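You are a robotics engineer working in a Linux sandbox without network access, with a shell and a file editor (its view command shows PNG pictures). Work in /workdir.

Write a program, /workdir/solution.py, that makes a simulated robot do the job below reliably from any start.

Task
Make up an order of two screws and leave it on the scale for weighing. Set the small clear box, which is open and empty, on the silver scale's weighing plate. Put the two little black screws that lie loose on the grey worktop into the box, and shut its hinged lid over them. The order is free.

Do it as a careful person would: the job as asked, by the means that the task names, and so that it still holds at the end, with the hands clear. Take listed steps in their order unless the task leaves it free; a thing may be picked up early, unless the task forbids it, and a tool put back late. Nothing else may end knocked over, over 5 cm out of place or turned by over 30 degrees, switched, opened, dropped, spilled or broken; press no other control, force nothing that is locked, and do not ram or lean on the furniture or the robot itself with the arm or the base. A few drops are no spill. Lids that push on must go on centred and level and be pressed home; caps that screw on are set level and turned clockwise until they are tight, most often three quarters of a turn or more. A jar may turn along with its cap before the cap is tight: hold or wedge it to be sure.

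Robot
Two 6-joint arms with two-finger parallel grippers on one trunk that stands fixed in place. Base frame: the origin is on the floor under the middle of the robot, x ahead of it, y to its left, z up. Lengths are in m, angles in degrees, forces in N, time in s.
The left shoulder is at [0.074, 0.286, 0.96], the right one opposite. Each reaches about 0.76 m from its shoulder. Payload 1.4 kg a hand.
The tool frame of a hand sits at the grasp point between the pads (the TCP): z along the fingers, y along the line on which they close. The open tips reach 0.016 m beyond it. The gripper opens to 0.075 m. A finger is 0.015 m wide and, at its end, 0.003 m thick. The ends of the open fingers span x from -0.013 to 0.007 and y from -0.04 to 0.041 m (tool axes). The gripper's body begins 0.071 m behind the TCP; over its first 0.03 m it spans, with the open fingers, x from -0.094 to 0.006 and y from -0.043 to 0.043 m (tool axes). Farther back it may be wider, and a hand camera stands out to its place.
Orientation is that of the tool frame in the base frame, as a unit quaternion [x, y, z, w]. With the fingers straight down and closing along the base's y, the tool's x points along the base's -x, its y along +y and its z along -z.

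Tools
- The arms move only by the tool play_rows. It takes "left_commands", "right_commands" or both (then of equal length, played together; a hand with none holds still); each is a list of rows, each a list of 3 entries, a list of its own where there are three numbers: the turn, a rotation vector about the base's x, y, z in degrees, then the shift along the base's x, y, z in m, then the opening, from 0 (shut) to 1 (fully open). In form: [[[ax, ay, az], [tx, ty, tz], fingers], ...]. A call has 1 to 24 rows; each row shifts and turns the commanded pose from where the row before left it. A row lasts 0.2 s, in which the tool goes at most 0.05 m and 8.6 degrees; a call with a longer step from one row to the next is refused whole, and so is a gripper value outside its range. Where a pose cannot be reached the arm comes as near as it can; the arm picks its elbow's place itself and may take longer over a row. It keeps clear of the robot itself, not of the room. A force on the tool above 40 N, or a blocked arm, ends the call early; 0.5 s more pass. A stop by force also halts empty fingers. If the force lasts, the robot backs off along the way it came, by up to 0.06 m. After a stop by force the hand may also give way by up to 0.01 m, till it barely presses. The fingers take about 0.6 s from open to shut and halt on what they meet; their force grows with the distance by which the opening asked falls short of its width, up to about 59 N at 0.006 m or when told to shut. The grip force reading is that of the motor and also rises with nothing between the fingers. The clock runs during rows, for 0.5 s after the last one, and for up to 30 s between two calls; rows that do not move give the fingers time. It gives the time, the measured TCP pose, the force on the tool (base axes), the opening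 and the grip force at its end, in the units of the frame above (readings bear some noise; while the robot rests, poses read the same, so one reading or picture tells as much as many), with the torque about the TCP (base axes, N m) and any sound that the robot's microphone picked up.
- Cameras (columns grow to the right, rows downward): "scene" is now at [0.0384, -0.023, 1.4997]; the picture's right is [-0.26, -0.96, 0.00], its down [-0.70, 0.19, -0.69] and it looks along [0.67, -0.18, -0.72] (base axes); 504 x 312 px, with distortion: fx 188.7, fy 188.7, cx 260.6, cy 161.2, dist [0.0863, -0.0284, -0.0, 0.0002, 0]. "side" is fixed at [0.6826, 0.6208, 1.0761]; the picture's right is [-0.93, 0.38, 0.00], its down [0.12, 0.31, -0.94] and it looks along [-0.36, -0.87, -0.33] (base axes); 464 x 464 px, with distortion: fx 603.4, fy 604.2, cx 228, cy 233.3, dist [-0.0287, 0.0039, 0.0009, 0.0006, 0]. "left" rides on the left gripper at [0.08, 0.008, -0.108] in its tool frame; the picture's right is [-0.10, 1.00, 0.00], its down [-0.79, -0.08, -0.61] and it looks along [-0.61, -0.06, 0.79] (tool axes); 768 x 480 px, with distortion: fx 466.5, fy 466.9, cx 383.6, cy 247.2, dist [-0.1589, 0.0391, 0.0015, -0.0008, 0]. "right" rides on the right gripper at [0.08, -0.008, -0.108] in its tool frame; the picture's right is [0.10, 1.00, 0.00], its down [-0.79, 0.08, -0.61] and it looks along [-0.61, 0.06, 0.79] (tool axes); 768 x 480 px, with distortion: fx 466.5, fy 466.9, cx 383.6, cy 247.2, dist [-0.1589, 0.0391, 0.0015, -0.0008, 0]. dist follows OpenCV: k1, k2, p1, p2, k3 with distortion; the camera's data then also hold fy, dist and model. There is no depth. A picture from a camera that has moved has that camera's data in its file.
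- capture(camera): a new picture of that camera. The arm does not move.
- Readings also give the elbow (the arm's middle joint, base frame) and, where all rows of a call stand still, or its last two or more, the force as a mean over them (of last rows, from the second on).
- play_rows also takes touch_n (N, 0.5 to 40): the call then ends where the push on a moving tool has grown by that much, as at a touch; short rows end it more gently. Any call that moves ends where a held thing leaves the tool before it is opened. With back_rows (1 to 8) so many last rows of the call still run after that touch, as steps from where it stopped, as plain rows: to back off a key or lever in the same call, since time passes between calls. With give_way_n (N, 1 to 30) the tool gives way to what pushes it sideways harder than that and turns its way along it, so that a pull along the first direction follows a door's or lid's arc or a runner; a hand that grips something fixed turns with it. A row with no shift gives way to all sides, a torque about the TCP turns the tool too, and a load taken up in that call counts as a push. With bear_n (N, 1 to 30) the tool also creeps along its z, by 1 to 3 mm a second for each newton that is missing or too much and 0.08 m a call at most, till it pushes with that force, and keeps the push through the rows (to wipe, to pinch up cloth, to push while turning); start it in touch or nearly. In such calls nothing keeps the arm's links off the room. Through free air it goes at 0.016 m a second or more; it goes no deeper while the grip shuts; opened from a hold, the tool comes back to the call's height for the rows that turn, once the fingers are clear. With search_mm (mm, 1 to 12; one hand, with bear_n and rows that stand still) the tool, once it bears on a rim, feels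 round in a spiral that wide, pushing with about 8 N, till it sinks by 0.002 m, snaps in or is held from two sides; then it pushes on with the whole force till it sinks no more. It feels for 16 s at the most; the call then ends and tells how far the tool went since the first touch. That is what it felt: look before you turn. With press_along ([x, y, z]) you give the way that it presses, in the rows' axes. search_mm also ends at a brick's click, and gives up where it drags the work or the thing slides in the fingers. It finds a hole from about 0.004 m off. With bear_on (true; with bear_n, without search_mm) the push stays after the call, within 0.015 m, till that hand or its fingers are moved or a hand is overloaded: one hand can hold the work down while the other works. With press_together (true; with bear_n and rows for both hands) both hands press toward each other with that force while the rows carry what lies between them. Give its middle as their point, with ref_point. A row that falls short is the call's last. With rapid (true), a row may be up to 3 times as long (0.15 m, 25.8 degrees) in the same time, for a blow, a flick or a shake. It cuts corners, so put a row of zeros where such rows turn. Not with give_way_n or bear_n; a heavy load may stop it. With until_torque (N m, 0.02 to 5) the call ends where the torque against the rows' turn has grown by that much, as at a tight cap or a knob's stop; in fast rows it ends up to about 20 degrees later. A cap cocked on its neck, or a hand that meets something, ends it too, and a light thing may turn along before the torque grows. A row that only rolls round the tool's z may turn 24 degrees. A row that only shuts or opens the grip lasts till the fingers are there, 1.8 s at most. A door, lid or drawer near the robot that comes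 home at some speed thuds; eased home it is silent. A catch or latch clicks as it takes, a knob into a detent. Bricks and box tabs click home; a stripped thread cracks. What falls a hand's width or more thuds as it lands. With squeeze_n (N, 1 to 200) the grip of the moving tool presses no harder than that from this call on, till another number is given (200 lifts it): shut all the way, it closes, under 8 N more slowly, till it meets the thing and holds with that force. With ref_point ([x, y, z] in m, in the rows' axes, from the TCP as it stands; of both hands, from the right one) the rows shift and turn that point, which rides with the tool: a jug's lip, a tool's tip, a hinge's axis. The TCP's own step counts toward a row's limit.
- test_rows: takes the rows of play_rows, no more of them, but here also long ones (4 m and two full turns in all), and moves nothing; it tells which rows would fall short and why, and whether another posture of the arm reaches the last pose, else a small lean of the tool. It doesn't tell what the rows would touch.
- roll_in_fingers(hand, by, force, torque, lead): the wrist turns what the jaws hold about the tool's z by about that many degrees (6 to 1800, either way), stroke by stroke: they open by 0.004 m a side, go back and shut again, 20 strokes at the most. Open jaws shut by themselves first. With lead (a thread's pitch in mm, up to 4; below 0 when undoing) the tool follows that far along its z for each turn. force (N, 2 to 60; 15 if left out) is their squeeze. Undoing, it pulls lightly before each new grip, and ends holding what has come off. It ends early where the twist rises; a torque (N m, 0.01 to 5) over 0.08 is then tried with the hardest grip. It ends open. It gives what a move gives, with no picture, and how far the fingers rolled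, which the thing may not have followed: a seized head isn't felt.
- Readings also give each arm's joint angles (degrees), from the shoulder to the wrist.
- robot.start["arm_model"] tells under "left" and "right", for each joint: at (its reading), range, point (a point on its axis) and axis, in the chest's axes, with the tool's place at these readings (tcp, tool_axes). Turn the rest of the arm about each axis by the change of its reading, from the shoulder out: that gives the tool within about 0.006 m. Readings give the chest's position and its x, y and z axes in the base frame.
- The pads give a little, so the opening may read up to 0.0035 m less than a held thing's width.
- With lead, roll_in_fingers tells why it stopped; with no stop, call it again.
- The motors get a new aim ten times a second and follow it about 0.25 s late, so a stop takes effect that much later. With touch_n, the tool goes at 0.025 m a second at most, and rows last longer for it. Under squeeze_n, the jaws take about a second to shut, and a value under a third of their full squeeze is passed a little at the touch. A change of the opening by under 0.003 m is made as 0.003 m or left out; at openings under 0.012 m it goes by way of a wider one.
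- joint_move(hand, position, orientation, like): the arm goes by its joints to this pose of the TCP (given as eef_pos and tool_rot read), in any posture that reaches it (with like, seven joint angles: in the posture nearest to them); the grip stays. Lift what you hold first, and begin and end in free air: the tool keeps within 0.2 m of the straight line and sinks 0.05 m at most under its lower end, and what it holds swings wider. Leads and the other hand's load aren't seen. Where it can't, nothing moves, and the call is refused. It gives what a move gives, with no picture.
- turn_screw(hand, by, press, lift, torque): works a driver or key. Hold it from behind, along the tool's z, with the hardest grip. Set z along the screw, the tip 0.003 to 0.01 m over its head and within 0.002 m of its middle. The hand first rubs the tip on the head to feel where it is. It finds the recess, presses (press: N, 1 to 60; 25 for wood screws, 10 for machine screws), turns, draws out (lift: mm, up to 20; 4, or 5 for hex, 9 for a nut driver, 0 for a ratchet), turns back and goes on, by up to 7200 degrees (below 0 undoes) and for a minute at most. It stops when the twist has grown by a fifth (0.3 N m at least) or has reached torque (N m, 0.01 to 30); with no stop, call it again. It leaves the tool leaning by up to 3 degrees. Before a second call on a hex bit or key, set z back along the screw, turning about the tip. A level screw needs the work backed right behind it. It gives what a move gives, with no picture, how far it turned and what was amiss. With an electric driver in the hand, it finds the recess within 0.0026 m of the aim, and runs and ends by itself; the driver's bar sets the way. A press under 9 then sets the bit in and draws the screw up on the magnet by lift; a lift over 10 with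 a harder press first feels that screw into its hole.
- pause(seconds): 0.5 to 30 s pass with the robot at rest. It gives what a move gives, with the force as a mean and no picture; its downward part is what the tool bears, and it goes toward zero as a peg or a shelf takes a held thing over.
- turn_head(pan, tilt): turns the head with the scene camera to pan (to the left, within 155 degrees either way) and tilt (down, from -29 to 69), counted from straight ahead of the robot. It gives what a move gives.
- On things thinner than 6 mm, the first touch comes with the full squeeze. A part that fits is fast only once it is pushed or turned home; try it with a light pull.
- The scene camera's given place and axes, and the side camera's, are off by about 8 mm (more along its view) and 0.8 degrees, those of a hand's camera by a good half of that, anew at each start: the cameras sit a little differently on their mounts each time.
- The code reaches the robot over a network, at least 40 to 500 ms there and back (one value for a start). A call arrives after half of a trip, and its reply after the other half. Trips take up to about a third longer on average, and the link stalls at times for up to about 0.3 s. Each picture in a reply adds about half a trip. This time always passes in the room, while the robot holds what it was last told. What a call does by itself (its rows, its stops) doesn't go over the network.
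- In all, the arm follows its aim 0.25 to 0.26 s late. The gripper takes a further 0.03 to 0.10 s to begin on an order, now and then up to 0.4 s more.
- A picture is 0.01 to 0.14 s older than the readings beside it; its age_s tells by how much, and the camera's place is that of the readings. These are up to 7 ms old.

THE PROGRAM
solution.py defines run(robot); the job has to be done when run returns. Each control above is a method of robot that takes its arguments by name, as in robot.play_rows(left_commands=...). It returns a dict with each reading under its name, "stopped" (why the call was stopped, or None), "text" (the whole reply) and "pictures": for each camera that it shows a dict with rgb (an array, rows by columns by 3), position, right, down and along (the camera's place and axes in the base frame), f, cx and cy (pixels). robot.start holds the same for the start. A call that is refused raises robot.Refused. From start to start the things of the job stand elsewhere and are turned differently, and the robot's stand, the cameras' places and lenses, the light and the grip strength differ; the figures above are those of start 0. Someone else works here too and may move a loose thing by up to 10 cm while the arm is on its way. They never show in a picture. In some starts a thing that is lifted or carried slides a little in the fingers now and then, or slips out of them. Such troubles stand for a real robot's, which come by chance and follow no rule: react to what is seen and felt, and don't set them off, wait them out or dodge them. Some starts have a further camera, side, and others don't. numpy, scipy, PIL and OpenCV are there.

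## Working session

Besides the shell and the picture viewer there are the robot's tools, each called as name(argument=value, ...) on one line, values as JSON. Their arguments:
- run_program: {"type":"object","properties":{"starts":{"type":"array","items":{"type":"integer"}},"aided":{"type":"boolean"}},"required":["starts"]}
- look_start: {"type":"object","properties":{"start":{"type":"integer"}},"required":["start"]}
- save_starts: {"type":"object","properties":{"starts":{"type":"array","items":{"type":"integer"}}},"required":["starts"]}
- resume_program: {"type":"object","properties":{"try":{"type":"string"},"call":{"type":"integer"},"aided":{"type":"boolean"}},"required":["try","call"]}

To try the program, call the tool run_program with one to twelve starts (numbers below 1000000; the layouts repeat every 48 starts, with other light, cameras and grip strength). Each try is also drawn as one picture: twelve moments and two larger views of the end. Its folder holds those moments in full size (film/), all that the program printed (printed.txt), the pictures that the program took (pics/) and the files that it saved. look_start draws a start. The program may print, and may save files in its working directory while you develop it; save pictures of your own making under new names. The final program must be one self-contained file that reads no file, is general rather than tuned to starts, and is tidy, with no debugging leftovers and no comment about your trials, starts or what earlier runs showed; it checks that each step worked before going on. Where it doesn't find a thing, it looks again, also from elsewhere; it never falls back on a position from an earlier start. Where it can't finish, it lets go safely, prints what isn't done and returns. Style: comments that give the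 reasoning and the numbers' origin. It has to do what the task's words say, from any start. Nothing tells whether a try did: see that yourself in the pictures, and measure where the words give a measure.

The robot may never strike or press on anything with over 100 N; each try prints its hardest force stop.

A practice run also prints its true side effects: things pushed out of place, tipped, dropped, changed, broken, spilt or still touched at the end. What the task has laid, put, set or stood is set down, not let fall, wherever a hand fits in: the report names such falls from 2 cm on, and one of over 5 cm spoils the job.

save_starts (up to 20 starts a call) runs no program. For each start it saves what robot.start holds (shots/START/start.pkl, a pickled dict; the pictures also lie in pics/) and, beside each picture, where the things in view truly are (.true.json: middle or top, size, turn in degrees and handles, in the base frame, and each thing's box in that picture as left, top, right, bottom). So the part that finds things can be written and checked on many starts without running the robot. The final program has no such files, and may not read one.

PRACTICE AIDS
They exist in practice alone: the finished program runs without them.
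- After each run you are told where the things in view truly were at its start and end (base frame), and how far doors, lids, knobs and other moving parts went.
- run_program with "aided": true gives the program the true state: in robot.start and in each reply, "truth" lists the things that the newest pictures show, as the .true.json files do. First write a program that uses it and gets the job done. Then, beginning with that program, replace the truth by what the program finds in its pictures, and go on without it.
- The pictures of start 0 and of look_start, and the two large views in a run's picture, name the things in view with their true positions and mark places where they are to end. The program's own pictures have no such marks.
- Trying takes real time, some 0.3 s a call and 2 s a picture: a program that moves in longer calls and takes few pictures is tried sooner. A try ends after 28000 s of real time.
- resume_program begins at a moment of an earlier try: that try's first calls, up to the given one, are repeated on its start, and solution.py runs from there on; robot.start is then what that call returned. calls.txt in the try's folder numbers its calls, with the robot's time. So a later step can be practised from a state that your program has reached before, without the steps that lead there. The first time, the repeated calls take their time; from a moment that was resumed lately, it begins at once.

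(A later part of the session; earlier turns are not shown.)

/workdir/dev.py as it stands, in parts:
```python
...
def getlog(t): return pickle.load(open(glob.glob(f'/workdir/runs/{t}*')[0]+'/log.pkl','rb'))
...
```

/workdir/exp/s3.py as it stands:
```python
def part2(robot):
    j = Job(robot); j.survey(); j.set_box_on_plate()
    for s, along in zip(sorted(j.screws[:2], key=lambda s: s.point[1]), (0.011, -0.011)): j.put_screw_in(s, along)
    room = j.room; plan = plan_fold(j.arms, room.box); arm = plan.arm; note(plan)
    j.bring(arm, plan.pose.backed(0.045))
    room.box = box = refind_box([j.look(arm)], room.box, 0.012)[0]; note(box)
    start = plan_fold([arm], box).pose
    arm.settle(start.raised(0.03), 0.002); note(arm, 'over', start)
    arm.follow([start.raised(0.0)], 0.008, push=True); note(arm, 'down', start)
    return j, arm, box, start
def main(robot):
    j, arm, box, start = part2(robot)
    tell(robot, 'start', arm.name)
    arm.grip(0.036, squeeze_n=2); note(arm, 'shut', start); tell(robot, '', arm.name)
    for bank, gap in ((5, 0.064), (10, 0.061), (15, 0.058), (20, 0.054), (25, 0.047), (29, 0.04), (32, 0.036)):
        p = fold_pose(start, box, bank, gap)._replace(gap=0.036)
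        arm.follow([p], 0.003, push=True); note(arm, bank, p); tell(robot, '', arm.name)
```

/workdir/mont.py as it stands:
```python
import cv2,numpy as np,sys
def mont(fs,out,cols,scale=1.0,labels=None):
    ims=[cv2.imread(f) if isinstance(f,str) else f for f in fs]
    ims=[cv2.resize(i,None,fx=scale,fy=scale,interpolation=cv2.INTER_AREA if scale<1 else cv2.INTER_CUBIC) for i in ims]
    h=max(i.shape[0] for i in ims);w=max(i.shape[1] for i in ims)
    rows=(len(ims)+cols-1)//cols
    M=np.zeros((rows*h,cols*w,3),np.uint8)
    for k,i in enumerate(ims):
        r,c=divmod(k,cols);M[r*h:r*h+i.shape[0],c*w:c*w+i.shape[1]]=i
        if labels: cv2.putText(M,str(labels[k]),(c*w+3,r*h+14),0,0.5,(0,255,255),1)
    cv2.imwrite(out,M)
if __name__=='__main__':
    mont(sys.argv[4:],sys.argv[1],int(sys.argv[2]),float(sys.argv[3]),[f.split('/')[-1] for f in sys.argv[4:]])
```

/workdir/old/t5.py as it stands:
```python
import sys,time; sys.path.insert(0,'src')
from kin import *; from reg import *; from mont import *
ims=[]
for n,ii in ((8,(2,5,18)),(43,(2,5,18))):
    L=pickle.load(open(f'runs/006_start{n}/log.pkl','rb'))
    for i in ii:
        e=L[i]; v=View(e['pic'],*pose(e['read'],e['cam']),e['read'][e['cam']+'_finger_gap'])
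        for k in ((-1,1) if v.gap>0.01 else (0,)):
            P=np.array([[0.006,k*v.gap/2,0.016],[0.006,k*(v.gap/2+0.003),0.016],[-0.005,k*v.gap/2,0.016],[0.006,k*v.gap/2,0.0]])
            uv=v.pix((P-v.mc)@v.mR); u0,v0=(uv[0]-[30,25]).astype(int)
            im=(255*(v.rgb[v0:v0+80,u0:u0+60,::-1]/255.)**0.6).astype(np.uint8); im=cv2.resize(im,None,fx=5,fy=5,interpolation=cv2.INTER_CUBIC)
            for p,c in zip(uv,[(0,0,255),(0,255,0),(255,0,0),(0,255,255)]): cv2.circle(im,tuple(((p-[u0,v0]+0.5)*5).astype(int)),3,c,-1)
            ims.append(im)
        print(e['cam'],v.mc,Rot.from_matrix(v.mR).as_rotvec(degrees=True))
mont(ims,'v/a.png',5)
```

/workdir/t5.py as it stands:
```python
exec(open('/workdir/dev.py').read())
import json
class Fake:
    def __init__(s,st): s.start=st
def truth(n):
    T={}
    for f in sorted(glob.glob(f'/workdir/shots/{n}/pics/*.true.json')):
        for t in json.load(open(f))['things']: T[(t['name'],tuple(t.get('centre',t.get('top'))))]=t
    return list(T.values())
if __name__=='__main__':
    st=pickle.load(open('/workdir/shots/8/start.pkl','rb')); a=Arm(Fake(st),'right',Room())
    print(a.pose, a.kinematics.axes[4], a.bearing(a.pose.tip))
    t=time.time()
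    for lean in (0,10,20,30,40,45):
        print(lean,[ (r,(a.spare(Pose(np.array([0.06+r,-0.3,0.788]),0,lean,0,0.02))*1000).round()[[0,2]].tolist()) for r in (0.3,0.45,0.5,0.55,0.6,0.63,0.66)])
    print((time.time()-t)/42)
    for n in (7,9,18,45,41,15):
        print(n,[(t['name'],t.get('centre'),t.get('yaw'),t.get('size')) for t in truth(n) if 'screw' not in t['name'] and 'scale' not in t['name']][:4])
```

```bash
cd /workdir && cat src/d_arm.py src/e_plan.py
```

```text
FULL_GAP = 0.075
HANDLES = 0.014
FRICTION = np.array([0.22, 0.0, 0.1, 0.3, 0.25, 0.25])
# Tool axes: x, y beyond the pad's face, z.
FINGER_HULL = np.array([(6, 2.5, 16), (-5, 2.5, 16), (6, 4.7, 4), (-16, 4, 5), (6, 6.7, -8), (-24, 6, -7),
                        (6, 11, -20), (-42, 9, -15), (6, 19, -34), (-65, 14, -32), (8, 27, -48), (8, 27, -66),
                        (-100, 20, -55)]) * 1e-3
# Tool axes: x, y, z, radius.
BODY_HULL = np.array([(x, y, z, 0) for x in (-100, 6) for y in (-45, 45) for z in (-70, -110)]
                     + [(88, 0, -117, 25)]) * 1e-3


class Stuck(Exception):
    """The job can't go on."""


class Pose(NamedTuple):
    """Where the fingertips are, how the hand stands (see attitude) and how far it is open."""
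    tip: np.ndarray
    heading: float
    lean: float
    bank: float = 0.0
    gap: float = FULL_GAP

    @property
    def tool(self):
        return attitude(self.heading, self.lean, self.bank)

    def shifted(self, by):
        return self._replace(tip=self.tip + by)

    def raised(self, by):
        return self.shifted(by * UP)

    def backed(self, by):
        return self.shifted(-by * self.tool[:, 2])

    def steps_to(self, goal, pace, turn_pace=7.0):
        """Evenly spaced poses from this one (left out) to the goal, all with the goal's gap."""
        turned = norm(turn_of(goal.tool @ self.tool.T))
        count = int(max(norm(goal.tip - self.tip) / pace, turned / turn_pace)) + 1
        return [Pose(*(a + (b - a) * (k + 1) / count for a, b in zip(self[:4], goal)), goal.gap) for k in range(count)]


def block_distance(points, middle, half):
    return (np.abs(points - middle) - half).max(-1)


class Room:
    """What the arms must keep clear of: the worktop, the scale, the cabinet and the box."""

    def __init__(self):
        self.scale = self.cabinet = self.box = None

    def height_over(self, points):
        spare = points[:, 2] - TOP
        if self.scale:
            spare = np.minimum(spare, np.maximum(scale_distance(self.scale, points), points[:, 2] - PLATE))
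        if self.box:
            local = self.box.to_local(points)
            spare = np.minimum(spare, block_distance(local, 0, [*BOX_HALF, BOX_HEIGHT]))
            spare = np.minimum(spare, block_distance(local, [0, 0.033, 0], [BOX_HALF[0], 0.016, 0.031]))
        return spare

    def before_cabinet(self, points):
        if self.cabinet is None:
            return np.ones(len(points))
        return -self.cabinet.to_local(points)[:, 0] - HANDLES


class Arm:
    """Moves one hand's fingertips to true places, and takes its pictures."""

    def __init__(self, robot, name, room):
        self.robot, self.name, self.room, self.reply = robot, name, room, robot.start
        self.side = 1 if name == "left" else -1
        self.kinematics = Kinematics(robot.start["arm_model"][name], np.array(robot.start["chest position"]))
        self.calibration = Calibration(self.kinematics, robot.start["pictures"][name], *self.reading())
        self.shoulder = self.kinematics.points[0]
        self.aim = self.reading()
        self.lag_errors = np.zeros((2, 6))
        self.offset = np.zeros(3)
        self.load = np.zeros((0, 3))
        self.pose = self.measured()
        self.parking = Pose(np.array([0.28, 0.30 * self.side, 0.96]), 0, 0)

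    def reading(self):
        return (np.array(self.reply[self.name + "_eef_pos"]),
                Rotation.from_quat(self.reply[self.name + "_tool_rot"]).as_matrix())

    def gap(self):
        return self.reply[self.name + "_finger_gap"]

    def measured(self):
        """The hand's true pose, as far as readings and calibration tell it."""
        tcp, tool = self.calibration.true_pose(*self.reading())
        heading, bank, pitch = Rotation.from_matrix(tool * [-1, 1, -1]).as_euler("ZXY", degrees=True)
        return Pose(tcp + tool @ TIP + self.offset, heading, -pitch, bank, self.gap())

    def bearing(self, point):
        """The heading that points from the shoulder to this point."""
        return np.degrees(np.arctan2(*(point - self.shoulder)[1::-1]))

    def joints_for(self, pose):
        return self.calibration.joints_for(pose.tip - self.offset - pose.tool @ TIP, pose.tool)

    def spare(self, pose):
        """How much room a pose leaves: over the things below, before the cabinet, and in the joints' ranges."""
        tool, joints = pose.tool, self.joints_for(pose)
        finger = FINGER_HULL + [0, pose.gap / 2, 0]
        local = np.r_[finger, finger * [1, -1, 1], BODY_HULL[:, :3]] - TIP
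        radii = np.r_[np.zeros(2 * len(finger)), BODY_HULL[:, 3]] + 0.04 * np.linalg.norm(local, axis=1)
        wrist = pose.tip + tool @ (self.kinematics.tool.T @ (self.kinematics.wrist - self.kinematics.tcp) - TIP)
        motor = wrist - 0.07 * self.kinematics.links(joints)[4][0] @ self.kinematics.axes[4]
        points = np.r_[np.r_[local, self.load] @ tool.T + pose.tip, [wrist, motor]]
        radii = np.r_[radii, np.zeros(len(self.load)), 0.05, 0.052]
        limits = np.r_[joints - self.kinematics.range[:, 0], self.kinematics.range[:, 1] - joints]
        return np.array([(self.room.height_over(points) - radii).min(), (self.room.before_cabinet(points) - radii).min(),
                         0.001 * min(limits.min(), (joints[2] - 25) / 2)])

    def strain(self, *poses):
        """A cost: nothing with 10 mm and 10 degrees to spare, and steeply more once there is too little."""
        spare = np.min([self.spare(pose) for pose in poses], axis=0) / 0.01
        return float(np.sum(3 * np.clip(1 - spare, 0, None) ** 2 + 30 * np.clip(-spare, 0, None)))

    def follow(self, goals, pace=0.03, push=0.0, **options):
        """Take the hand through these poses in straight lines; False if the call was stopped."""
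        kinematics = self.kinematics
        joints = kinematics.inverse(*self.reading())
        lag = kinematics.inverse(*self.aim) - joints
        rows, last = [], self.measured()
        for goal in goals:
            for pose in last.steps_to(goal, pace):
                wanted = self.joints_for(pose)
                friction = FRICTION + 0.075 * np.abs(kinematics.weight_moments(wanted))
                limits = np.sort([-friction, friction] + self.lag_errors, axis=0)
                lag, joints = np.clip(lag + 6 * (wanted - joints), *limits), wanted
                rows += self.rows_to(*kinematics.forward(joints + lag), pose.gap)
            last = goal
        self.pose = last
        if not self.play(rows, **options):
            return False
        trailing = joints + lag - kinematics.inverse(*self.reading())
        if not push:
            self.lag_errors += 0.4 * (lag == limits) * np.clip(trailing - limits, -0.6, 0.6)
        return True

    def rows_to(self, tcp, tool, gap):
        shift, rotation = tcp - self.aim[0], turn_of(tool @ self.aim[1].T)
        count = int(max(norm(shift) / 0.049, norm(rotation) / 8.5)) + 1
        self.aim = tcp, tool
        return [[(rotation / count).tolist(), (shift / count).tolist(), float(np.clip(gap / FULL_GAP, 0, 1))]] * count

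    def play(self, rows, **options):
        for first in range(0, len(rows), 24):
            self.reply = self.robot.play_rows(**{self.name + "_commands": rows[first:first + 24]}, **options)
            if self.reply["stopped"]:
                self.aim = self.reading()
                self.pose = self.measured()._replace(gap=self.pose.gap)
                return False
        return True

    def settle(self, goal, within=0.0015, pace=0.01):
        """Go to a pose near by, and correct till the fingertips rest within that distance of it."""
        for _ in range(5):
            if not self.follow([goal], pace):
                return False
            if norm(self.measured().tip - goal.tip) < within:
                break
        return True

    def route(self, goal, margin=0.015):
        """A straight way to the goal, bent up or back wherever it would come too near to something."""
        start = self.measured()
        needed = np.minimum(np.minimum(self.spare(start), self.spare(goal)) - 0.001, [margin, margin, 0.005])
        way = []
        for pose in start.steps_to(goal, 0.02):
            for _ in range(30):
                short = self.spare(pose) < needed
                if short[0]:
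                    pose = pose.raised(0.004)
                elif short[1]:
                    pose = pose.shifted(-0.004 * self.room.cabinet.axes[:, 0])
                elif short[2] and self.joints_for(pose)[2] < 45:
                    pose = pose.shifted(-0.004 * turn([0, 0, self.bearing(pose.tip)])[:, 0])
                else:
                    break
            way.append(pose)
        return way

    def travel(self, goal, pace=0.03):
        return self.follow(self.route(goal), pace)

    def grip(self, gap, **options):
        self.pose = self.pose._replace(gap=gap)
        return self.play(self.rows_to(*self.aim, gap), **options)

    def picture(self):
        return self.robot.capture(camera=self.name)["pictures"][self.name]


LEANS = {20: 0, 28: 0.1, 12: 0.1, 34: 0.4, 40: 0.9, 45: 1.6}
PAN_HALF = np.array([0.070, 0.070])
PINCH_HEIGHT = 0.006
FOLD_BANK = 32
TOO_COSTLY = 25


class Plan(NamedTuple):
    cost: float
    arm: Arm = None
    pose: Pose = None
    goal: object = None


def cheapest(plans, strain):
    """The plan whose own cost and strain add up least; strains are only worked out while they can matter."""
    best = Plan(TOO_COSTLY)
    for plan in sorted(plans, key=lambda p: p.cost):
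        if plan.cost >= best.cost:
            break
        cost = plan.cost + strain(plan)
        if cost < best.cost:
            best = plan._replace(cost=cost)
    return best


def facing(arm, point, direction):
    """Of the two headings along a line, the one that points away from the shoulder."""
    return arm.bearing(point) + wrap(direction - arm.bearing(point), 180)


def ahead(heading):
    return turn([0, 0, heading])[:, 0]


def working_strain(plan, *more):
    """The strain of working at a pose, and of the pose 35 mm back from which the hand looks at it."""
    return plan.arm.strain(plan.pose.raised(0.01), plan.pose.backed(0.035), *more)


def carried(pose, box, stand):
    """The hand's pose when the box that it holds has gone to its new stand."""
    return pose._replace(tip=stand.to_world(box.to_local(pose.tip)), heading=pose.heading + wrap(stand.yaw - box.yaw))


def plan_carry(arms, box, stand):
    """Pinch the front wall or an end wall; the lean must suit both places, as the box is to stay level."""
    plans = []
    for arm, wall, (lean, cost) in product(arms, (-1, 0, 1), LEANS.items()):
        point = box.to_world([wall * BOX_HALF[0], 0 if wall else -BOX_HALF[1], PINCH_HEIGHT])
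        heading = facing(arm, point, box.yaw + 90 * wall)
        for back in (0.003,) if wall else (0.003, 0.018):
            pose = Pose(point - back * ahead(heading), heading, lean, gap=0.02)
            sideways = max(abs(wrap(p.heading - arm.bearing(p.tip))) for p in (pose, carried(pose, box, stand)))
            plans.append(Plan(cost + 0.5 * abs(wall) + 40 * back + (sideways / 70) ** 2, arm, pose))
    return cheapest(plans, lambda plan: working_strain(plan) + working_strain(plan._replace(pose=carried(plan.pose, box, stand))))


def plan_reach(arms, point, gap, heading=None):
    """Bring the fingertips to a point on the plate, as upright as the arm's length allows."""
    plans = [Plan(cost, arm, Pose(point, arm.bearing(point) if heading is None else facing(arm, point, heading), lean, gap=gap))
             for arm, (lean, cost) in product(arms, LEANS.items())]
    return cheapest(plans, working_strain)


def fold_pose(start, box, bank, gap):
    """The hand rolled about the tip of the finger at the box's front wall, lifting the one at the lid's edge."""
    side = np.sign(start.tool[:, 1] @ box.axes[:, 1])
    pose = start._replace(bank=side * bank, gap=gap)
    return pose.shifted(side * (pose.tool[:, 1] * gap / 2 - box.axes[:, 1] * 0.0325))


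def plan_fold(arms, box):
    """Take the box's front wall and the open lid's edge, 65 mm apart, between the fingers."""
    middle = box.to_world([0, 0.0155, 0])
    plans = []
    for arm, (lean, cost) in product(arms, LEANS.items()):
        heading = facing(arm, middle, box.yaw)
        pose = Pose(middle - 0.002 * ahead(heading), heading, lean)
        plans.append(Plan(cost + (wrap(heading - arm.bearing(middle)) / 50) ** 2, arm, pose))
    return cheapest(plans, lambda plan: working_strain(
        plan, *(fold_pose(plan.pose, box, FOLD_BANK, 0.045).raised(by) for by in (0.01, 0.03))))


def on_pan(scale, box, margin):
    corners = scale.to_local(box.to_world(rectangle(BOX_HALF, 0))) - PAN_MIDDLE
    return bool((np.abs(corners[:, :2]) < PAN_HALF - margin).all())


def plan_stand(arms, scale, box):
    """Where on the pan the box should stand: near the middle, and so that all later steps can be reached."""
    stands = []
    for x, y, yaw in product((0, -0.014, -0.028), (-0.028, -0.014, 0, 0.014, 0.028), range(0, 360, 15)):
        stand = Place(*scale.to_world(PAN_MIDDLE + [x, y, 0]), yaw)
        if on_pan(scale, stand, 0.008):
            stands.append(Plan((np.hypot(x, y) / 0.022) ** 2 + abs(wrap(yaw - box.yaw)) / 200, goal=stand))

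    def strain(plan):
        later = plan_fold(arms, plan.goal).cost + sum(plan_reach([arm], plan.goal.point, 0.013).cost for arm in arms) / 2
        return later + (plan_carry(arms, box, plan.goal).cost if later < TOO_COSTLY else 0)
    return cheapest(stands, strain)


def screw_grip(screw, heading, lean, bank, endwise):
    """The pose in which the pads' lowest part meets the screw."""
    slope = np.tan(np.radians(lean))
    back = (min(0.0022 / slope, 0.011) - 0.0022 * slope) / 2
    point = screw.to_world([0 if endwise else -0.0015, 0, (0.008 if endwise else 0.005) * abs(np.sin(np.radians(bank)))])
    return Pose(point - back * ahead(heading), heading, lean, bank, 0.026 if endwise else 0.02)


def plan_screw(arms, screw):
    """Take a screw across its axis if the arm can; else a little askew or banked, or end to end."""
    plans = []
    for arm, (lean, cost), askew, bank, endwise in product(arms, LEANS.items(), (0, -10, 10, -20, 20),
                                                           (0, -10, 10, -20, 20), (False, True)):
        heading = facing(arm, screw.point, screw.yaw + askew + 90 * endwise)
        cost += (askew / (9 if endwise else 13)) ** 2 + (bank / 13) ** 2 + 4 * endwise + norm(screw.point - arm.shoulder) * 3
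        plans.append(Plan(cost, arm, screw_grip(screw, heading, lean, bank, endwise), (askew, endwise)))
    return cheapest(plans, working_strain)
```

```bash
cd /workdir && cat src/f_job.py src/z_tap.py build.py exp/s4.py
```

```text
# Left hand's fingertips, heading, lean and gap; the right hand's are mirrored.
SURVEY = [((0.33, 0.20, 0.96), 0, -5, 0.075), ((0.42, 0.22, 0.92), 0, 15, 0.03), ((0.40, 0.12, 0.93), -15, 0, 0.01)]
SURE_BOX = 0.35
SURE_SCREW = 0.82


class Job:
    def __init__(self, robot):
        self.robot, self.room = robot, Room()
        self.arms = [Arm(robot, name, self.room) for name in ("right", "left")]
        self.map = WorktopMap([arm.calibration for arm in self.arms])
        self.screws = []

    def survey(self):
        views = []
        self.park(self.arms[1])
        for arm in self.arms:
            shots = []
            for tip, heading, lean, gap in SURVEY:
                arm.follow([Pose(np.array(tip) * [1, arm.side, 1], heading * arm.side, lean, gap=gap)], 0.045)
                shots.append((arm.picture(), arm.calibration, arm.gap()))
            quality = measure_fingertips([View(*shot) for shot in shots])
            note('tips', round(quality, 2))
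            views += [View(*shot) for shot in shots]
            self.park(arm)
        self.map.begin(views)
        self.room.scale = find_scale(views)
        self.room.cabinet = find_cabinet(views, self.room.scale)
        self.room.box = find_box(views[:3], np.array([0.38, -0.28]), np.array([0.68, 0.05]), TOP)[0]
        for view in views:
            self.note_screws(view)
        note([v.matches for v in views], 'scale', self.room.scale, 'cab', self.room.cabinet, 'box', self.room.box, 'scr', *self.screws)

    def park(self, arm):
        if norm(arm.pose.tip - arm.parking.tip) > 0.01:
            arm.travel(arm.parking._replace(gap=arm.pose.gap), 0.04)

    def bring(self, arm, pose, pace=0.035):
        """Take one hand to a pose, with the other out of its way."""
        for other in self.arms:
            if other is not arm:
                self.park(other)
        return arm.travel(pose, pace)

    def look(self, arm):
        view = View(arm.picture(), arm.calibration, arm.gap())
        self.map.add(view)
        arm.offset = np.zeros(3)
        if view.matches >= 40:
            arm.offset = view.place + view.axes @ arm.calibration.tip_seen - arm.measured().tip
        note('look', view.matches, arm.offset * 1000, truth=True)
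        return view

    def note_screws(self, view):
        room = self.room

        def allowed(points):
            return (points[:, 0] > 0.28) & (np.abs(points[:, 1]) < 0.38) & (room.before_cabinet(points) > -HANDLES) & ~hidden_by_scale(view, room.scale, points, 0.002)
        for screw in spot_screws(view, TOP, allowed):
            same = [s for s in self.screws if norm(s.point - screw.point) < 0.01]
            self.screws = [s for s in self.screws if s not in same] + [max(same + [screw], key=lambda s: s.score)]
        self.screws = sorted((s for s in self.screws if s.score > 0.7), key=lambda s: -s.score)

    def set_box_on_plate(self):
        room = self.room
        stand = plan_stand(self.arms, room.scale, room.box).goal
        plan = plan_carry(self.arms, room.box, stand)
        arm = plan.arm
        note('stand', stand, 'carry', plan)
        self.bring(arm, plan.pose.backed(0.035))
        room.box = box = refind_box([self.look(arm)], room.box, 0.012)[0]
        grip = plan_carry([arm], box, stand).pose
        note('box', box)
        arm.settle(grip.backed(0.015), 0.002)
        note(arm, 'over', grip)
        arm.settle(grip, 0.002)
        note(arm, 'down', grip)
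        arm.grip(0.0)
        note(arm, 'shut', grip)
        grip = grip._replace(tip=np.r_[grip.tip[:2], arm.measured().tip[2]], gap=0.0)
        corners = np.r_[rectangle(BOX_HALF, 0), [lid_point(LID_OPEN, LID_WIDTH, s * BOX_HALF[0]) for s in (-1, 1)]]
        room.box, arm.load = None, (box.to_world(corners) - grip.tip) @ grip.tool
        down = carried(grip, box, stand)
        arm.follow([grip.raised(0.03)], 0.015)
        note(arm, 'up', grip)
        arm.travel(down.raised(0.015), 0.025)
        note(arm, 'over pan', down)
        arm.follow([down.raised(-0.004)], 0.006, push=True)
        note(arm, 'down', down)
        arm.grip(0.014)
        arm.load = np.zeros((0, 3))
        arm.follow([down._replace(gap=0.014).raised(0.004), down._replace(gap=0.014).backed(0.04)], 0.015)
        room.box = refind_box([self.look(arm)], stand, 0.02)[0]
        note('placed', room.box)

    def put_screw_in(self, screw, along):
        room = self.room
        plan = plan_screw(self.arms, screw)
        arm = plan.arm
        note('screw', screw, plan)
        self.bring(arm, plan.pose.backed(0.035))
        seen = spot_screws(self.look(arm), TOP, lambda points: np.linalg.norm(points - screw.point, axis=1) < 0.02)
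        note(*seen)
        screw = max(seen, key=lambda s: s.score)
        grip = plan_screw([arm], screw).pose
        arm.settle(grip.raised(0.009))
        note(arm, 'over', grip)
        arm.follow([grip.raised(-0.002)], 0.004, push=True)
        note(arm, 'down', grip)
        self.look(arm)
        arm.grip(0.0)
        note(arm, 'shut', grip)
        grip = grip._replace(gap=0.0)
        arm.follow([grip.raised(0.025)], 0.01)
        note(arm, 'up', grip)
        drop = plan_reach([arm], room.box.to_world([along, 0, 0.006]), 0.0).pose
        arm.travel(drop.backed(0.03), 0.025)
        note(arm, 'hover', drop)
        room.box = refind_box([self.look(arm)], room.box, 0.012)[0]
        note('box', room.box)
        drop = drop._replace(tip=room.box.to_world([along, 0, 0.006]) - 0.002 * ahead(drop.heading))
        arm.settle(drop.raised(0.014))
        arm.follow([drop], 0.005)
        note(arm, 'in', drop)
        arm.grip(0.012)
        drop = drop._replace(gap=0.012)
        arm.follow([drop.raised(0.015), drop.backed(0.045)], 0.01)
        room.box = refind_box([self.look(arm)], room.box, 0.012)[0]
        note('box', room.box)


import pickle, time, os
np.set_printoptions(precision=1, suppress=True, linewidth=200)
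TAP = None
class Tap:
    """dev only: records calls; replays the first calls of an earlier try"""
    def __init__(self, robot, replay=None, upto=0):
        global TAP
        TAP = self; self.loud = False
        self.robot, self.log, self.old, self.upto = robot, [], replay, upto
        self.start = replay[0][2] if replay else robot.start
        self.log.append(('start', {}, self.start))
        self.Refused = robot.Refused if robot is not None else KeyError
    def live(self): return len(self.log) > self.upto
    def __getattr__(self, name):
        def call(**kw):
            if not self.live():
                n, _, reply = self.old[len(self.log)]
                assert n == name, (len(self.log), n, name)
            else:
                if self.robot is None: raise EOFError('log ends')
                reply = getattr(self.robot, name)(**kw)
            self.log.append((name, kw, reply))
            if self.live() or self.loud:
                extra = [l for l in reply.get('text', '').split('\n') if 'sound' in l.lower() or 'heard' in l.lower()]
                if reply.get('stopped') or extra: out(f"#{len(self.log)-1} !!", reply.get('stopped') or '', *extra)
            return reply
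        return call
    def save(self): pickle.dump(self.log, open('log.pkl', 'wb'))
def out(*a):
    if TAP.robot is None: print(*a)
    else: print(*a, file=open('notes.txt', 'a'))
def truth_line(tr):
    out = []
    for t in tr or []:
        if t['name'] == 'clear screw box': out.append(f"box {t['centre']} y{t['yaw']:.0f} t{t['tilt']}")
        if t['name'] == 'screw box lid': out.append(f"lid {t['now']}")
        if t['name'] == 'motor screw' and t['yaw'] not in (-70, -115): out.append(f"scr {t['centre']} y{t['yaw']:.0f}")
    return ' | '.join(out)
def ps(p): return f'({p.point[0]:.4f},{p.point[1]:.4f},{p.yaw:.1f}; {p.score:.2f})'
def fmt(x):
    if isinstance(x, Place): return ps(x)
    if isinstance(x, Plan): return f"<{x.cost:.1f} {x.arm and x.arm.name} {fmt(x.pose)} {fmt(x.goal) if x.goal else ''}>"
    if isinstance(x, Pose): return f"{(x.tip * 1000).round()} h{x.heading:.0f} l{x.lean:.0f} b{x.bank:.0f}"
    return str(x)
def note(*a, truth=False):
    if not (TAP.live() or TAP.loud): return
    if a and isinstance(a[0], Arm):
        arm, r = a[0], a[0].reply; h = arm.name
        a = (a[1], (arm.measured().tip - (a[2].tip if len(a) > 2 else 0)) * 1000, 'F', r[h + '_contact_force'], 'gap', r[h + '_finger_gap'], r[h + '_finger_force'], *a[3:])
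    out(f"#{len(TAP.log)-1}", *map(fmt, a), truth_line(TAP.log[-1][2].get('truth')) if truth else '')
def tell(robot, tag='', cam='side'):
    robot.capture(camera=cam); note(tag, truth=True)
def run(robot):
    tap = Tap(robot, pickle.load(open(f'/workdir/runs/{RESUME[0]}/log.pkl', 'rb')), RESUME[1]) if RESUME else Tap(robot)
    try: main(tap)
    finally: tap.save()
import sys,glob
# build.py [final] | [exp file] [resume_try call]
a=sys.argv[1:]
parts=[open(f).read() for f in sorted(glob.glob('/workdir/src/[a-y]_*.py'))]
if a and a[0]=='final':
    open('/workdir/solution.py','w').write(''.join(parts)); sys.exit()
exp=open(a.pop(0)).read() if a and a[0].endswith('.py') else 'main = run\n'
res=(a[0],int(a[1])) if a else None
open('/workdir/solution.py','w').write(''.join(parts)+'\n\n'+exp+f'\nRESUME={res!r}\n'+open('/workdir/src/z_tap.py').read())
exec(open('/workdir/exp/s3.py').read())
def main(robot):
    j, arm, box, start = part2(robot)
    for g in (0.068, 0.064, 0.060, 0.054, 0.046, 0.040):
        arm.grip(g, squeeze_n=2); note(arm, f'shut {g}', start); tell(robot, '', arm.name)
    arm.grip(0.06)
    # second squeeze, banked; the box has gone 12 mm to the lid's side
    b2 = Place(*box.to_world([0, 0.0125, 0]), box.yaw); s2 = start.shifted(b2.point - box.point)
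    p = fold_pose(s2, b2, 30, 0.062)
    arm.follow([p], 0.005, push=True); note(arm, 'banked', p); tell(robot, '', arm.name)
    for g in (0.052, 0.044, 0.036, 0.028):
        p = fold_pose(s2, b2, 30, g)
        arm.follow([p], 0.005, push=True); note(arm, f'shut {g}', p); tell(robot, '', arm.name)
```

```bash
cd /workdir && cat exp/s3.py exp/s2.py dev.py pv.py t8.py; ls runs | tail -12; cat runs/017_start8/notes.txt | cut -c1-200
```

```text
def part2(robot):
    j = Job(robot); j.survey(); j.set_box_on_plate()
    for s, along in zip(sorted(j.screws[:2], key=lambda s: s.point[1]), (0.011, -0.011)): j.put_screw_in(s, along)
    room = j.room; plan = plan_fold(j.arms, room.box); arm = plan.arm; note(plan)
    j.bring(arm, plan.pose.backed(0.045))
    room.box = box = refind_box([j.look(arm)], room.box, 0.012)[0]; note(box)
    start = plan_fold([arm], box).pose
    arm.settle(start.raised(0.03), 0.002); note(arm, 'over', start)
    arm.follow([start.raised(0.0)], 0.008, push=True); note(arm, 'down', start)
    return j, arm, box, start
def main(robot):
    j, arm, box, start = part2(robot)
    tell(robot, 'start', arm.name)
    arm.grip(0.036, squeeze_n=2); note(arm, 'shut', start); tell(robot, '', arm.name)
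    for bank, gap in ((5, 0.064), (10, 0.061), (15, 0.058), (20, 0.054), (25, 0.047), (29, 0.04), (32, 0.036)):
        p = fold_pose(start, box, bank, gap)._replace(gap=0.036)
        arm.follow([p], 0.003, push=True); note(arm, bank, p); tell(robot, '', arm.name)
def part2(robot):
    j = Job(robot); j.survey(); j.set_box_on_plate()
    for s, along in zip(sorted(j.screws[:2], key=lambda s: s.point[1]), (0.011, -0.011)): j.put_screw_in(s, along)
    return j
main = part2
import pickle,sys,time,glob,os
from mont import mont
for f in sorted(glob.glob('/workdir/src/[a-y]_*.py')): exec(compile(open(f).read(),f,'exec'))
_run=globals().get('run')
RESUME=None
exec(open('/workdir/src/z_tap.py').read())
np.set_printoptions(precision=2,suppress=True,linewidth=220)
def getlog(t): return pickle.load(open(glob.glob(f'/workdir/runs/{t}*')[0]+'/log.pkl','rb'))
def replayer(t,loud=True):
    L=getlog(t); tap=Tap(None,L,len(L)-1); tap.loud=loud
    return tap
def ortho(V,z,xr,yr,res,grid=0.02):
    X,Y=np.meshgrid(np.arange(*xr,res),np.arange(*yr,res)); P=np.dstack([X,Y,np.full_like(X,z)]).astype(np.float32)
    acc=0;w=0
    for v in V:
        uv=v.project(P); m=cv2.remap(v.free,uv,None,0).astype(float)[...,None]
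        acc=acc+m*cv2.remap(v.rgb[...,::-1].copy(),uv,None,cv2.INTER_CUBIC); w=w+m
    im=(255*(acc/np.maximum(w,1)/255)**0.7).astype(np.uint8)
    if grid:
        for x in np.arange(np.ceil(xr[0]/grid)*grid,xr[1]-res,grid):
            for y in np.arange(np.ceil(yr[0]/grid)*grid,yr[1]-res,grid):
                cv2.circle(im,(int(round((x-xr[0])/res)),int(round((y-yr[0])/res))),1,(0,0,255) if abs(x*10-round(x*10))<1e-6 or abs(y*10-round(y*10))<1e-6 else (0,255,0),-1)
    return im
def overlay(v,P,size=400,span=0.06,c=None,gamma=0.7,dots=True):
    X=P.mean(0) if c is None else c; m=v.project(X); w=span*v.focal/np.linalg.norm(X-v.place); k=size/2/w
    A=np.array([[k,0,size/2-k*m[0]],[0,k,size/2-k*m[1]]])
    im=cv2.warpAffine((255*(v.rgb[...,::-1]/255.)**gamma).astype(np.uint8),A,(size,size),flags=cv2.INTER_CUBIC)
    if dots:
        for p in v.project(P): cv2.circle(im,tuple(np.round(A@np.r_[p,1]).astype(int)),1,(0,0,255),-1)
    return im
def finger_points(v):
    place,axes=v.calibration.mount()
    share=np.linspace(0,1,4)[:,None,None]
    pts=(FINGER[:-1]+share*np.diff(FINGER,axis=0)).reshape(-1,3)
    pts=np.concatenate([(pts+[0,v.gap/2,0])*[1,s,1] for s in(-1,1)])
    return ((pts-place)@axes)@v.axes.T+v.place
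def pic(L,k,cam=None,gamma=0.7):
    p=L[k][2]['pictures']; p=p[cam or list(p)[0]]
    return (255*(p['rgb'][...,::-1]/255.)**gamma).astype(np.uint8)
exec(open('/workdir/dev.py').read())
L=getlog(sys.argv[1]); ks=[int(k) for k in sys.argv[4:]] or [k for k,e in enumerate(L) if e[0]=='capture']
mont([pic(L,k) for k in ks],'/workdir/v/a.png',int(sys.argv[2]),float(sys.argv[3]),ks)
exec(open('/workdir/dev.py').read())
V,box=pickle.load(open('/workdir/v/inbox.pkl','rb'))
for v in V:
    b=refind_box([v],box,0.012)[0]; t=time.time()
    s=spot_screws(v,PLATE+0.003,lambda p:(np.abs(b.to_local(p)[:,:2])<BOX_HALF).all(1)); print([ps(x) for x in s], round(time.time()-t,2))
    s=spot_screws(v,PLATE,lambda p:(np.abs(p[:,:2]-[0.56,0.02])<[0.11,0.08]).all(1)&~(np.abs(b.to_local(p)[:,:2])<BOX_HALF+0.005).all(1)); print('   pan',[ps(x) for x in s], round(time.time()-t,2))
009_start8
010_start8
011_start8
012_start8
013_start8
014_start12
014_start18
014_start45
014_start7
015_start8
016_start8
017_start8
#65 down [ 1.2 -1.4  1.4] F [-4.8, -3.1, 3.8] gap 0.0749 0.1 
#66 shut 0.068 [ 2.1 -1.   1.5] F [0.0, -0.2, 1.6] gap 0.0659 0.1 
#67  box [0.58, 0.008, 0.803] y32 t0 | scr [0.587, 0.013, 0.805] y-146 | scr [0.572, 0.0, 0.805] y-33 | lid 146.3
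#68 shut 0.064 [ 3.1 -0.2  1.5] F [1.6, 1.3, 3.7] gap 0.0629 0.0 
#69  box [0.579, 0.009, 0.803] y32 t0 | scr [0.586, 0.014, 0.805] y-146 | scr [0.572, 0.002, 0.805] y-33 | lid 103.5
#70 shut 0.06 [ 3.1 -0.1  1.4] F [-4.3, -2.4, 1.6] gap 0.0598 0.3 
#71  box [0.578, 0.011, 0.803] y32 t0 | scr [0.585, 0.015, 0.805] y-146 | scr [0.571, 0.002, 0.805] y-33 | lid 103.5
#72 shut 0.054 [3.  0.2 1.4] F [-1.6, -1.0, 1.7] gap 0.053 0.0 
#73  box [0.577, 0.014, 0.803] y32 t0 | scr [0.583, 0.019, 0.805] y-145 | scr [0.571, 0.004, 0.805] y-33 | lid 103.5
#74 shut 0.046 [3.1 0.1 1.2] F [-7.0, -4.0, 2.1] gap 0.0438 0.1 
#75  box [0.575, 0.018, 0.803] y32 t0 | scr [0.581, 0.022, 0.805] y-144 | scr [0.569, 0.006, 0.805] y-33 | lid 103.5
#76 shut 0.04 [3.5 0.2 1.4] F [-0.9, -0.9, 2.9] gap 0.0381 0.1 
#77  box [0.573, 0.021, 0.803] y32 t0 | scr [0.578, 0.026, 0.804] y-140 | scr [0.566, 0.011, 0.805] y-30 | lid 83.0
#79 banked [ 2.  -0.4  3.2] F [-6.5, -2.5, 0.6] gap 0.0621 0.1 
#80  box [0.573, 0.021, 0.803] y32 t0 | scr [0.578, 0.026, 0.804] y-140 | scr [0.566, 0.011, 0.805] y-30 | lid 83.0
#81 shut 0.052 [1.8 0.5 3.6] F [4.5, 1.5, 0.4] gap 0.0499 0.1 
#82  box [0.572, 0.022, 0.803] y32 t0 | scr [0.577, 0.028, 0.804] y-135 | scr [0.566, 0.011, 0.805] y-30 | lid 82.0
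#83 shut 0.044 [3.2 1.2 2.7] F [-4.8, -1.6, 2.2] gap 0.0438 0.0 
#84  box [0.572, 0.022, 0.803] y32 t0 | scr [0.577, 0.028, 0.804] y-135 | scr [0.566, 0.011, 0.805] y-29 | lid 61.8
#85 shut 0.036 [1.9 0.1 2.3] F [-11.5, -3.0, 1.5] gap 0.0347 0.0 
#86  box [0.573, 0.021, 0.803] y32 t0 | scr [0.577, 0.027, 0.804] y-134 | scr [0.566, 0.01, 0.805] y-30 | lid 44.6
#87 !!  heard: click
#87 shut 0.028 [ 0.5 -0.5  2.1] F [-2.7, -0.2, 2.3] gap 0.0258 0.0 
#88  box [0.572, 0.022, 0.803] y32 t0 | scr [0.576, 0.028, 0.804] y-134 | scr [0.565, 0.011, 0.805] y-30 | lid 0.0
```

```bash
cd /workdir && cat t6.py t9.py; ls shots | wc -l; python3 -c "
import json
d=json.load(open('shots/8/pics/000_scene.true.json')) if False else None
import glob
f=glob.glob('shots/8/**/*.true.json',recursive=True); print(f)
d=json.load(open(f[0]))
for t in (d if isinstance(d,list) else d.get('things',d)): print(t)
" | cut -c1-260
```

```text
exec(open('/workdir/t5.py').read().split("if __name__")[0])
def layout(n):
    T=truth(n); g=lambda k:[t for t in T if t['name']==k]
    sc=g('kitchen scale')[0]; scale=Place(*sc['centre'][:2],PLATE,sc['yaw']+90)
    b=g('clear screw box')[0]; box=Place(*b['centre'][:2],TOP,b['yaw'])
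    scr=[Place(*t['centre'][:2],TOP,t['yaw']) for t in g('motor screw') if t['centre'][2]<0.79]
    inw=scale.axes[:,0]; d=max(scale.point@inw+0.115,box.point@inw+0.045)
    if abs(scale.yaw)<1: d=min(x for x in (0.645,0.695,0.745) if x>=d)
    return scale,box,scr,Place(*(inw*d)[:2],TOP,scale.yaw)
if __name__=='__main__':
  for n in (map(int,sys.argv[1:]) if sys.argv[1:] else range(48)):
    st=pickle.load(open(f'/workdir/shots/{n}/start.pkl','rb')); room=Room(); arms=[Arm(Fake(st),h,room) for h in('right','left')]
    room.scale,box,scr,room.cabinet=layout(n); t=time.time()
    S=plan_stand(arms,room.scale,box); dt=time.time()-t
    if S.goal is None: print(n,'NO STAND'); continue
    C=plan_carry(arms,box,S.goal); F=plan_fold(arms,S.goal); D=[plan_reach([a],S.goal.point,0.013) for a in arms]
    f=lambda P:f"{P.arm.name[0]} h{P.pose.heading:.0f} l{P.pose.lean} c{P.cost:.1f}" if P.arm else 'NONE'
    out=f"{n} {dt:.0f}s off{((room.scale.to_local(S.goal.point)-PAN_MIDDLE)[:2]*1000).round().astype(int)} y{S.goal.yaw:.0f} carry {f(C)} fold {f(F)} drop {[p.pose and p.pose.lean for p in D]}"
    for s in scr:
        P=plan_screw(arms,s); out+=f" | {f(P)}"+(f" b{P.pose.bank} {P.goal}" if P.arm and (P.pose.bank or any(P.goal)) else '')
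    print(out,flush=True)
exec(open('/workdir/dev.py').read())
ims=[]
for t in sys.argv[1:]:
    tap=replayer(t,False); tap.upto=10**6; j=Job(tap); j.survey(); room=j.room
    print(t,[f'{s.point[0]:.3f},{s.point[1]:.3f}:{s.score:.2f}' for s in j.screws])
    ims+=[(255*(v.rgb[...,::-1]/255.)**0.7).astype(np.uint8) for v in j.map.views[:3]]
if 'M' in os.environ: mont(ims,'/workdir/v/a.png',3,0.62,list(range(len(ims))))
48
['shots/8/pics/000_side.true.json', 'shots/8/pics/000_scene.true.json', 'shots/8/pics/000_right.true.json', 'shots/8/pics/000_left.true.json']
{'name': 'clear screw box', 'centre': [0.55, -0.114, 0.785], 'size': [0.062, 0.034, 0.011], 'yaw': -5.0, 'tilt': 0, 'foot_top_z': [0.78, 0.791], 'box': [281, 343, 333, 375]}
{'name': 'kitchen scale pan', 'top': [0.574, 0.01, 0.798], 'size': [0.146, 0.14], 'yaw': -90.0}
{'name': 'motor screw', 'centre': [0.447, -0.112, 0.783], 'size': [0.011, 0.005, 0.006], 'yaw': 153.0, 'tilt': 0, 'foot_top_z': [0.78, 0.786], 'box': [220, 355, 229, 360]}
{'name': 'screw box', 'top': [0.55, -0.114, 0.784], 'size': [0.056, 0.028], 'yaw': -5.0}
{'name': 'motor screw', 'centre': [0.452, 0.131, 0.783], 'size': [0.011, 0.005, 0.006], 'yaw': -107.0, 'tilt': 0, 'foot_top_z': [0.78, 0.786]}
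{'name': 'screw box lid', 'centre': [0.553, -0.082, 0.8], 'handles': [[0.554, -0.066, 0.81]], 'moves': 'turns', 'axis': [-1.0, 0.09, 0.0], 'pivot': [0.551, -0.097, 0.792], 'now': 150.0, 'shut_open': [0.0, 150.0], 'box': [284, 315, 335, 347]}
{'name': 'kitchen scale tare button', 'centre': [0.47, -0.045, 0.799], 'handles': [[0.47, -0.045, 0.801]], 'moves': 'slides', 'axis': [0.0, 0.0, -1.0], 'now': -0.0, 'shut_open': [0.0, 0.002], 'box': [236, 301, 250, 312]}
{'name': 'kitchen scale', 'centre': [0.556, 0.01, 0.789], 'size': [0.17, 0.22, 0.018], 'yaw': -90.0, 'tilt': 0, 'foot_top_z': [0.78, 0.798], 'box': [225, 232, 396, 331]}
{'name': 'top drawer', 'centre': [0.561, 0.01, 0.668], 'handles': [[0.362, 0.01, 0.68]], 'moves': 'slides', 'axis': [-1.0, 0.0, 0.0], 'now': 0.0, 'shut_open': [0.0, 0.365]}
```

```bash
cd /workdir && python3 -c "
exec(open('dev.py').read())
L=getlog('017')
r=L[87][2]; print([k for k in r if not k.startswith(('left','right'))]); print(r.get('heard')); print(r['text'][-330:])
print(L[86][2].get('heard'))
"; python3 pv.py 017 3 0.55 67 69 77 80 84 88
```

```text
['stopped', 'text', 'time_s', 'chest position', 'chest axes', 'head pan, tilt', 'heard', 'truth', 'pictures']
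click
58
right_finger_force: 0.0
right_joint angles: [21.6, 60.7, 0.0, 61.3, 18.1, 59.3, 9.3]
right_elbow: [0.293, -0.2081, 1.0891]
right joints allow a turn about the tool's z of: [110.0, -130.0]
chest position: [-0.0, -0.0, 0.96]
chest axes: [[1.0, 0.0, 0.0], [0.0, 1.0, 0.0], [0.0, 0.0, 1.0]]
head pan, tilt: [4.4, 47.7]
heard: click
None
```

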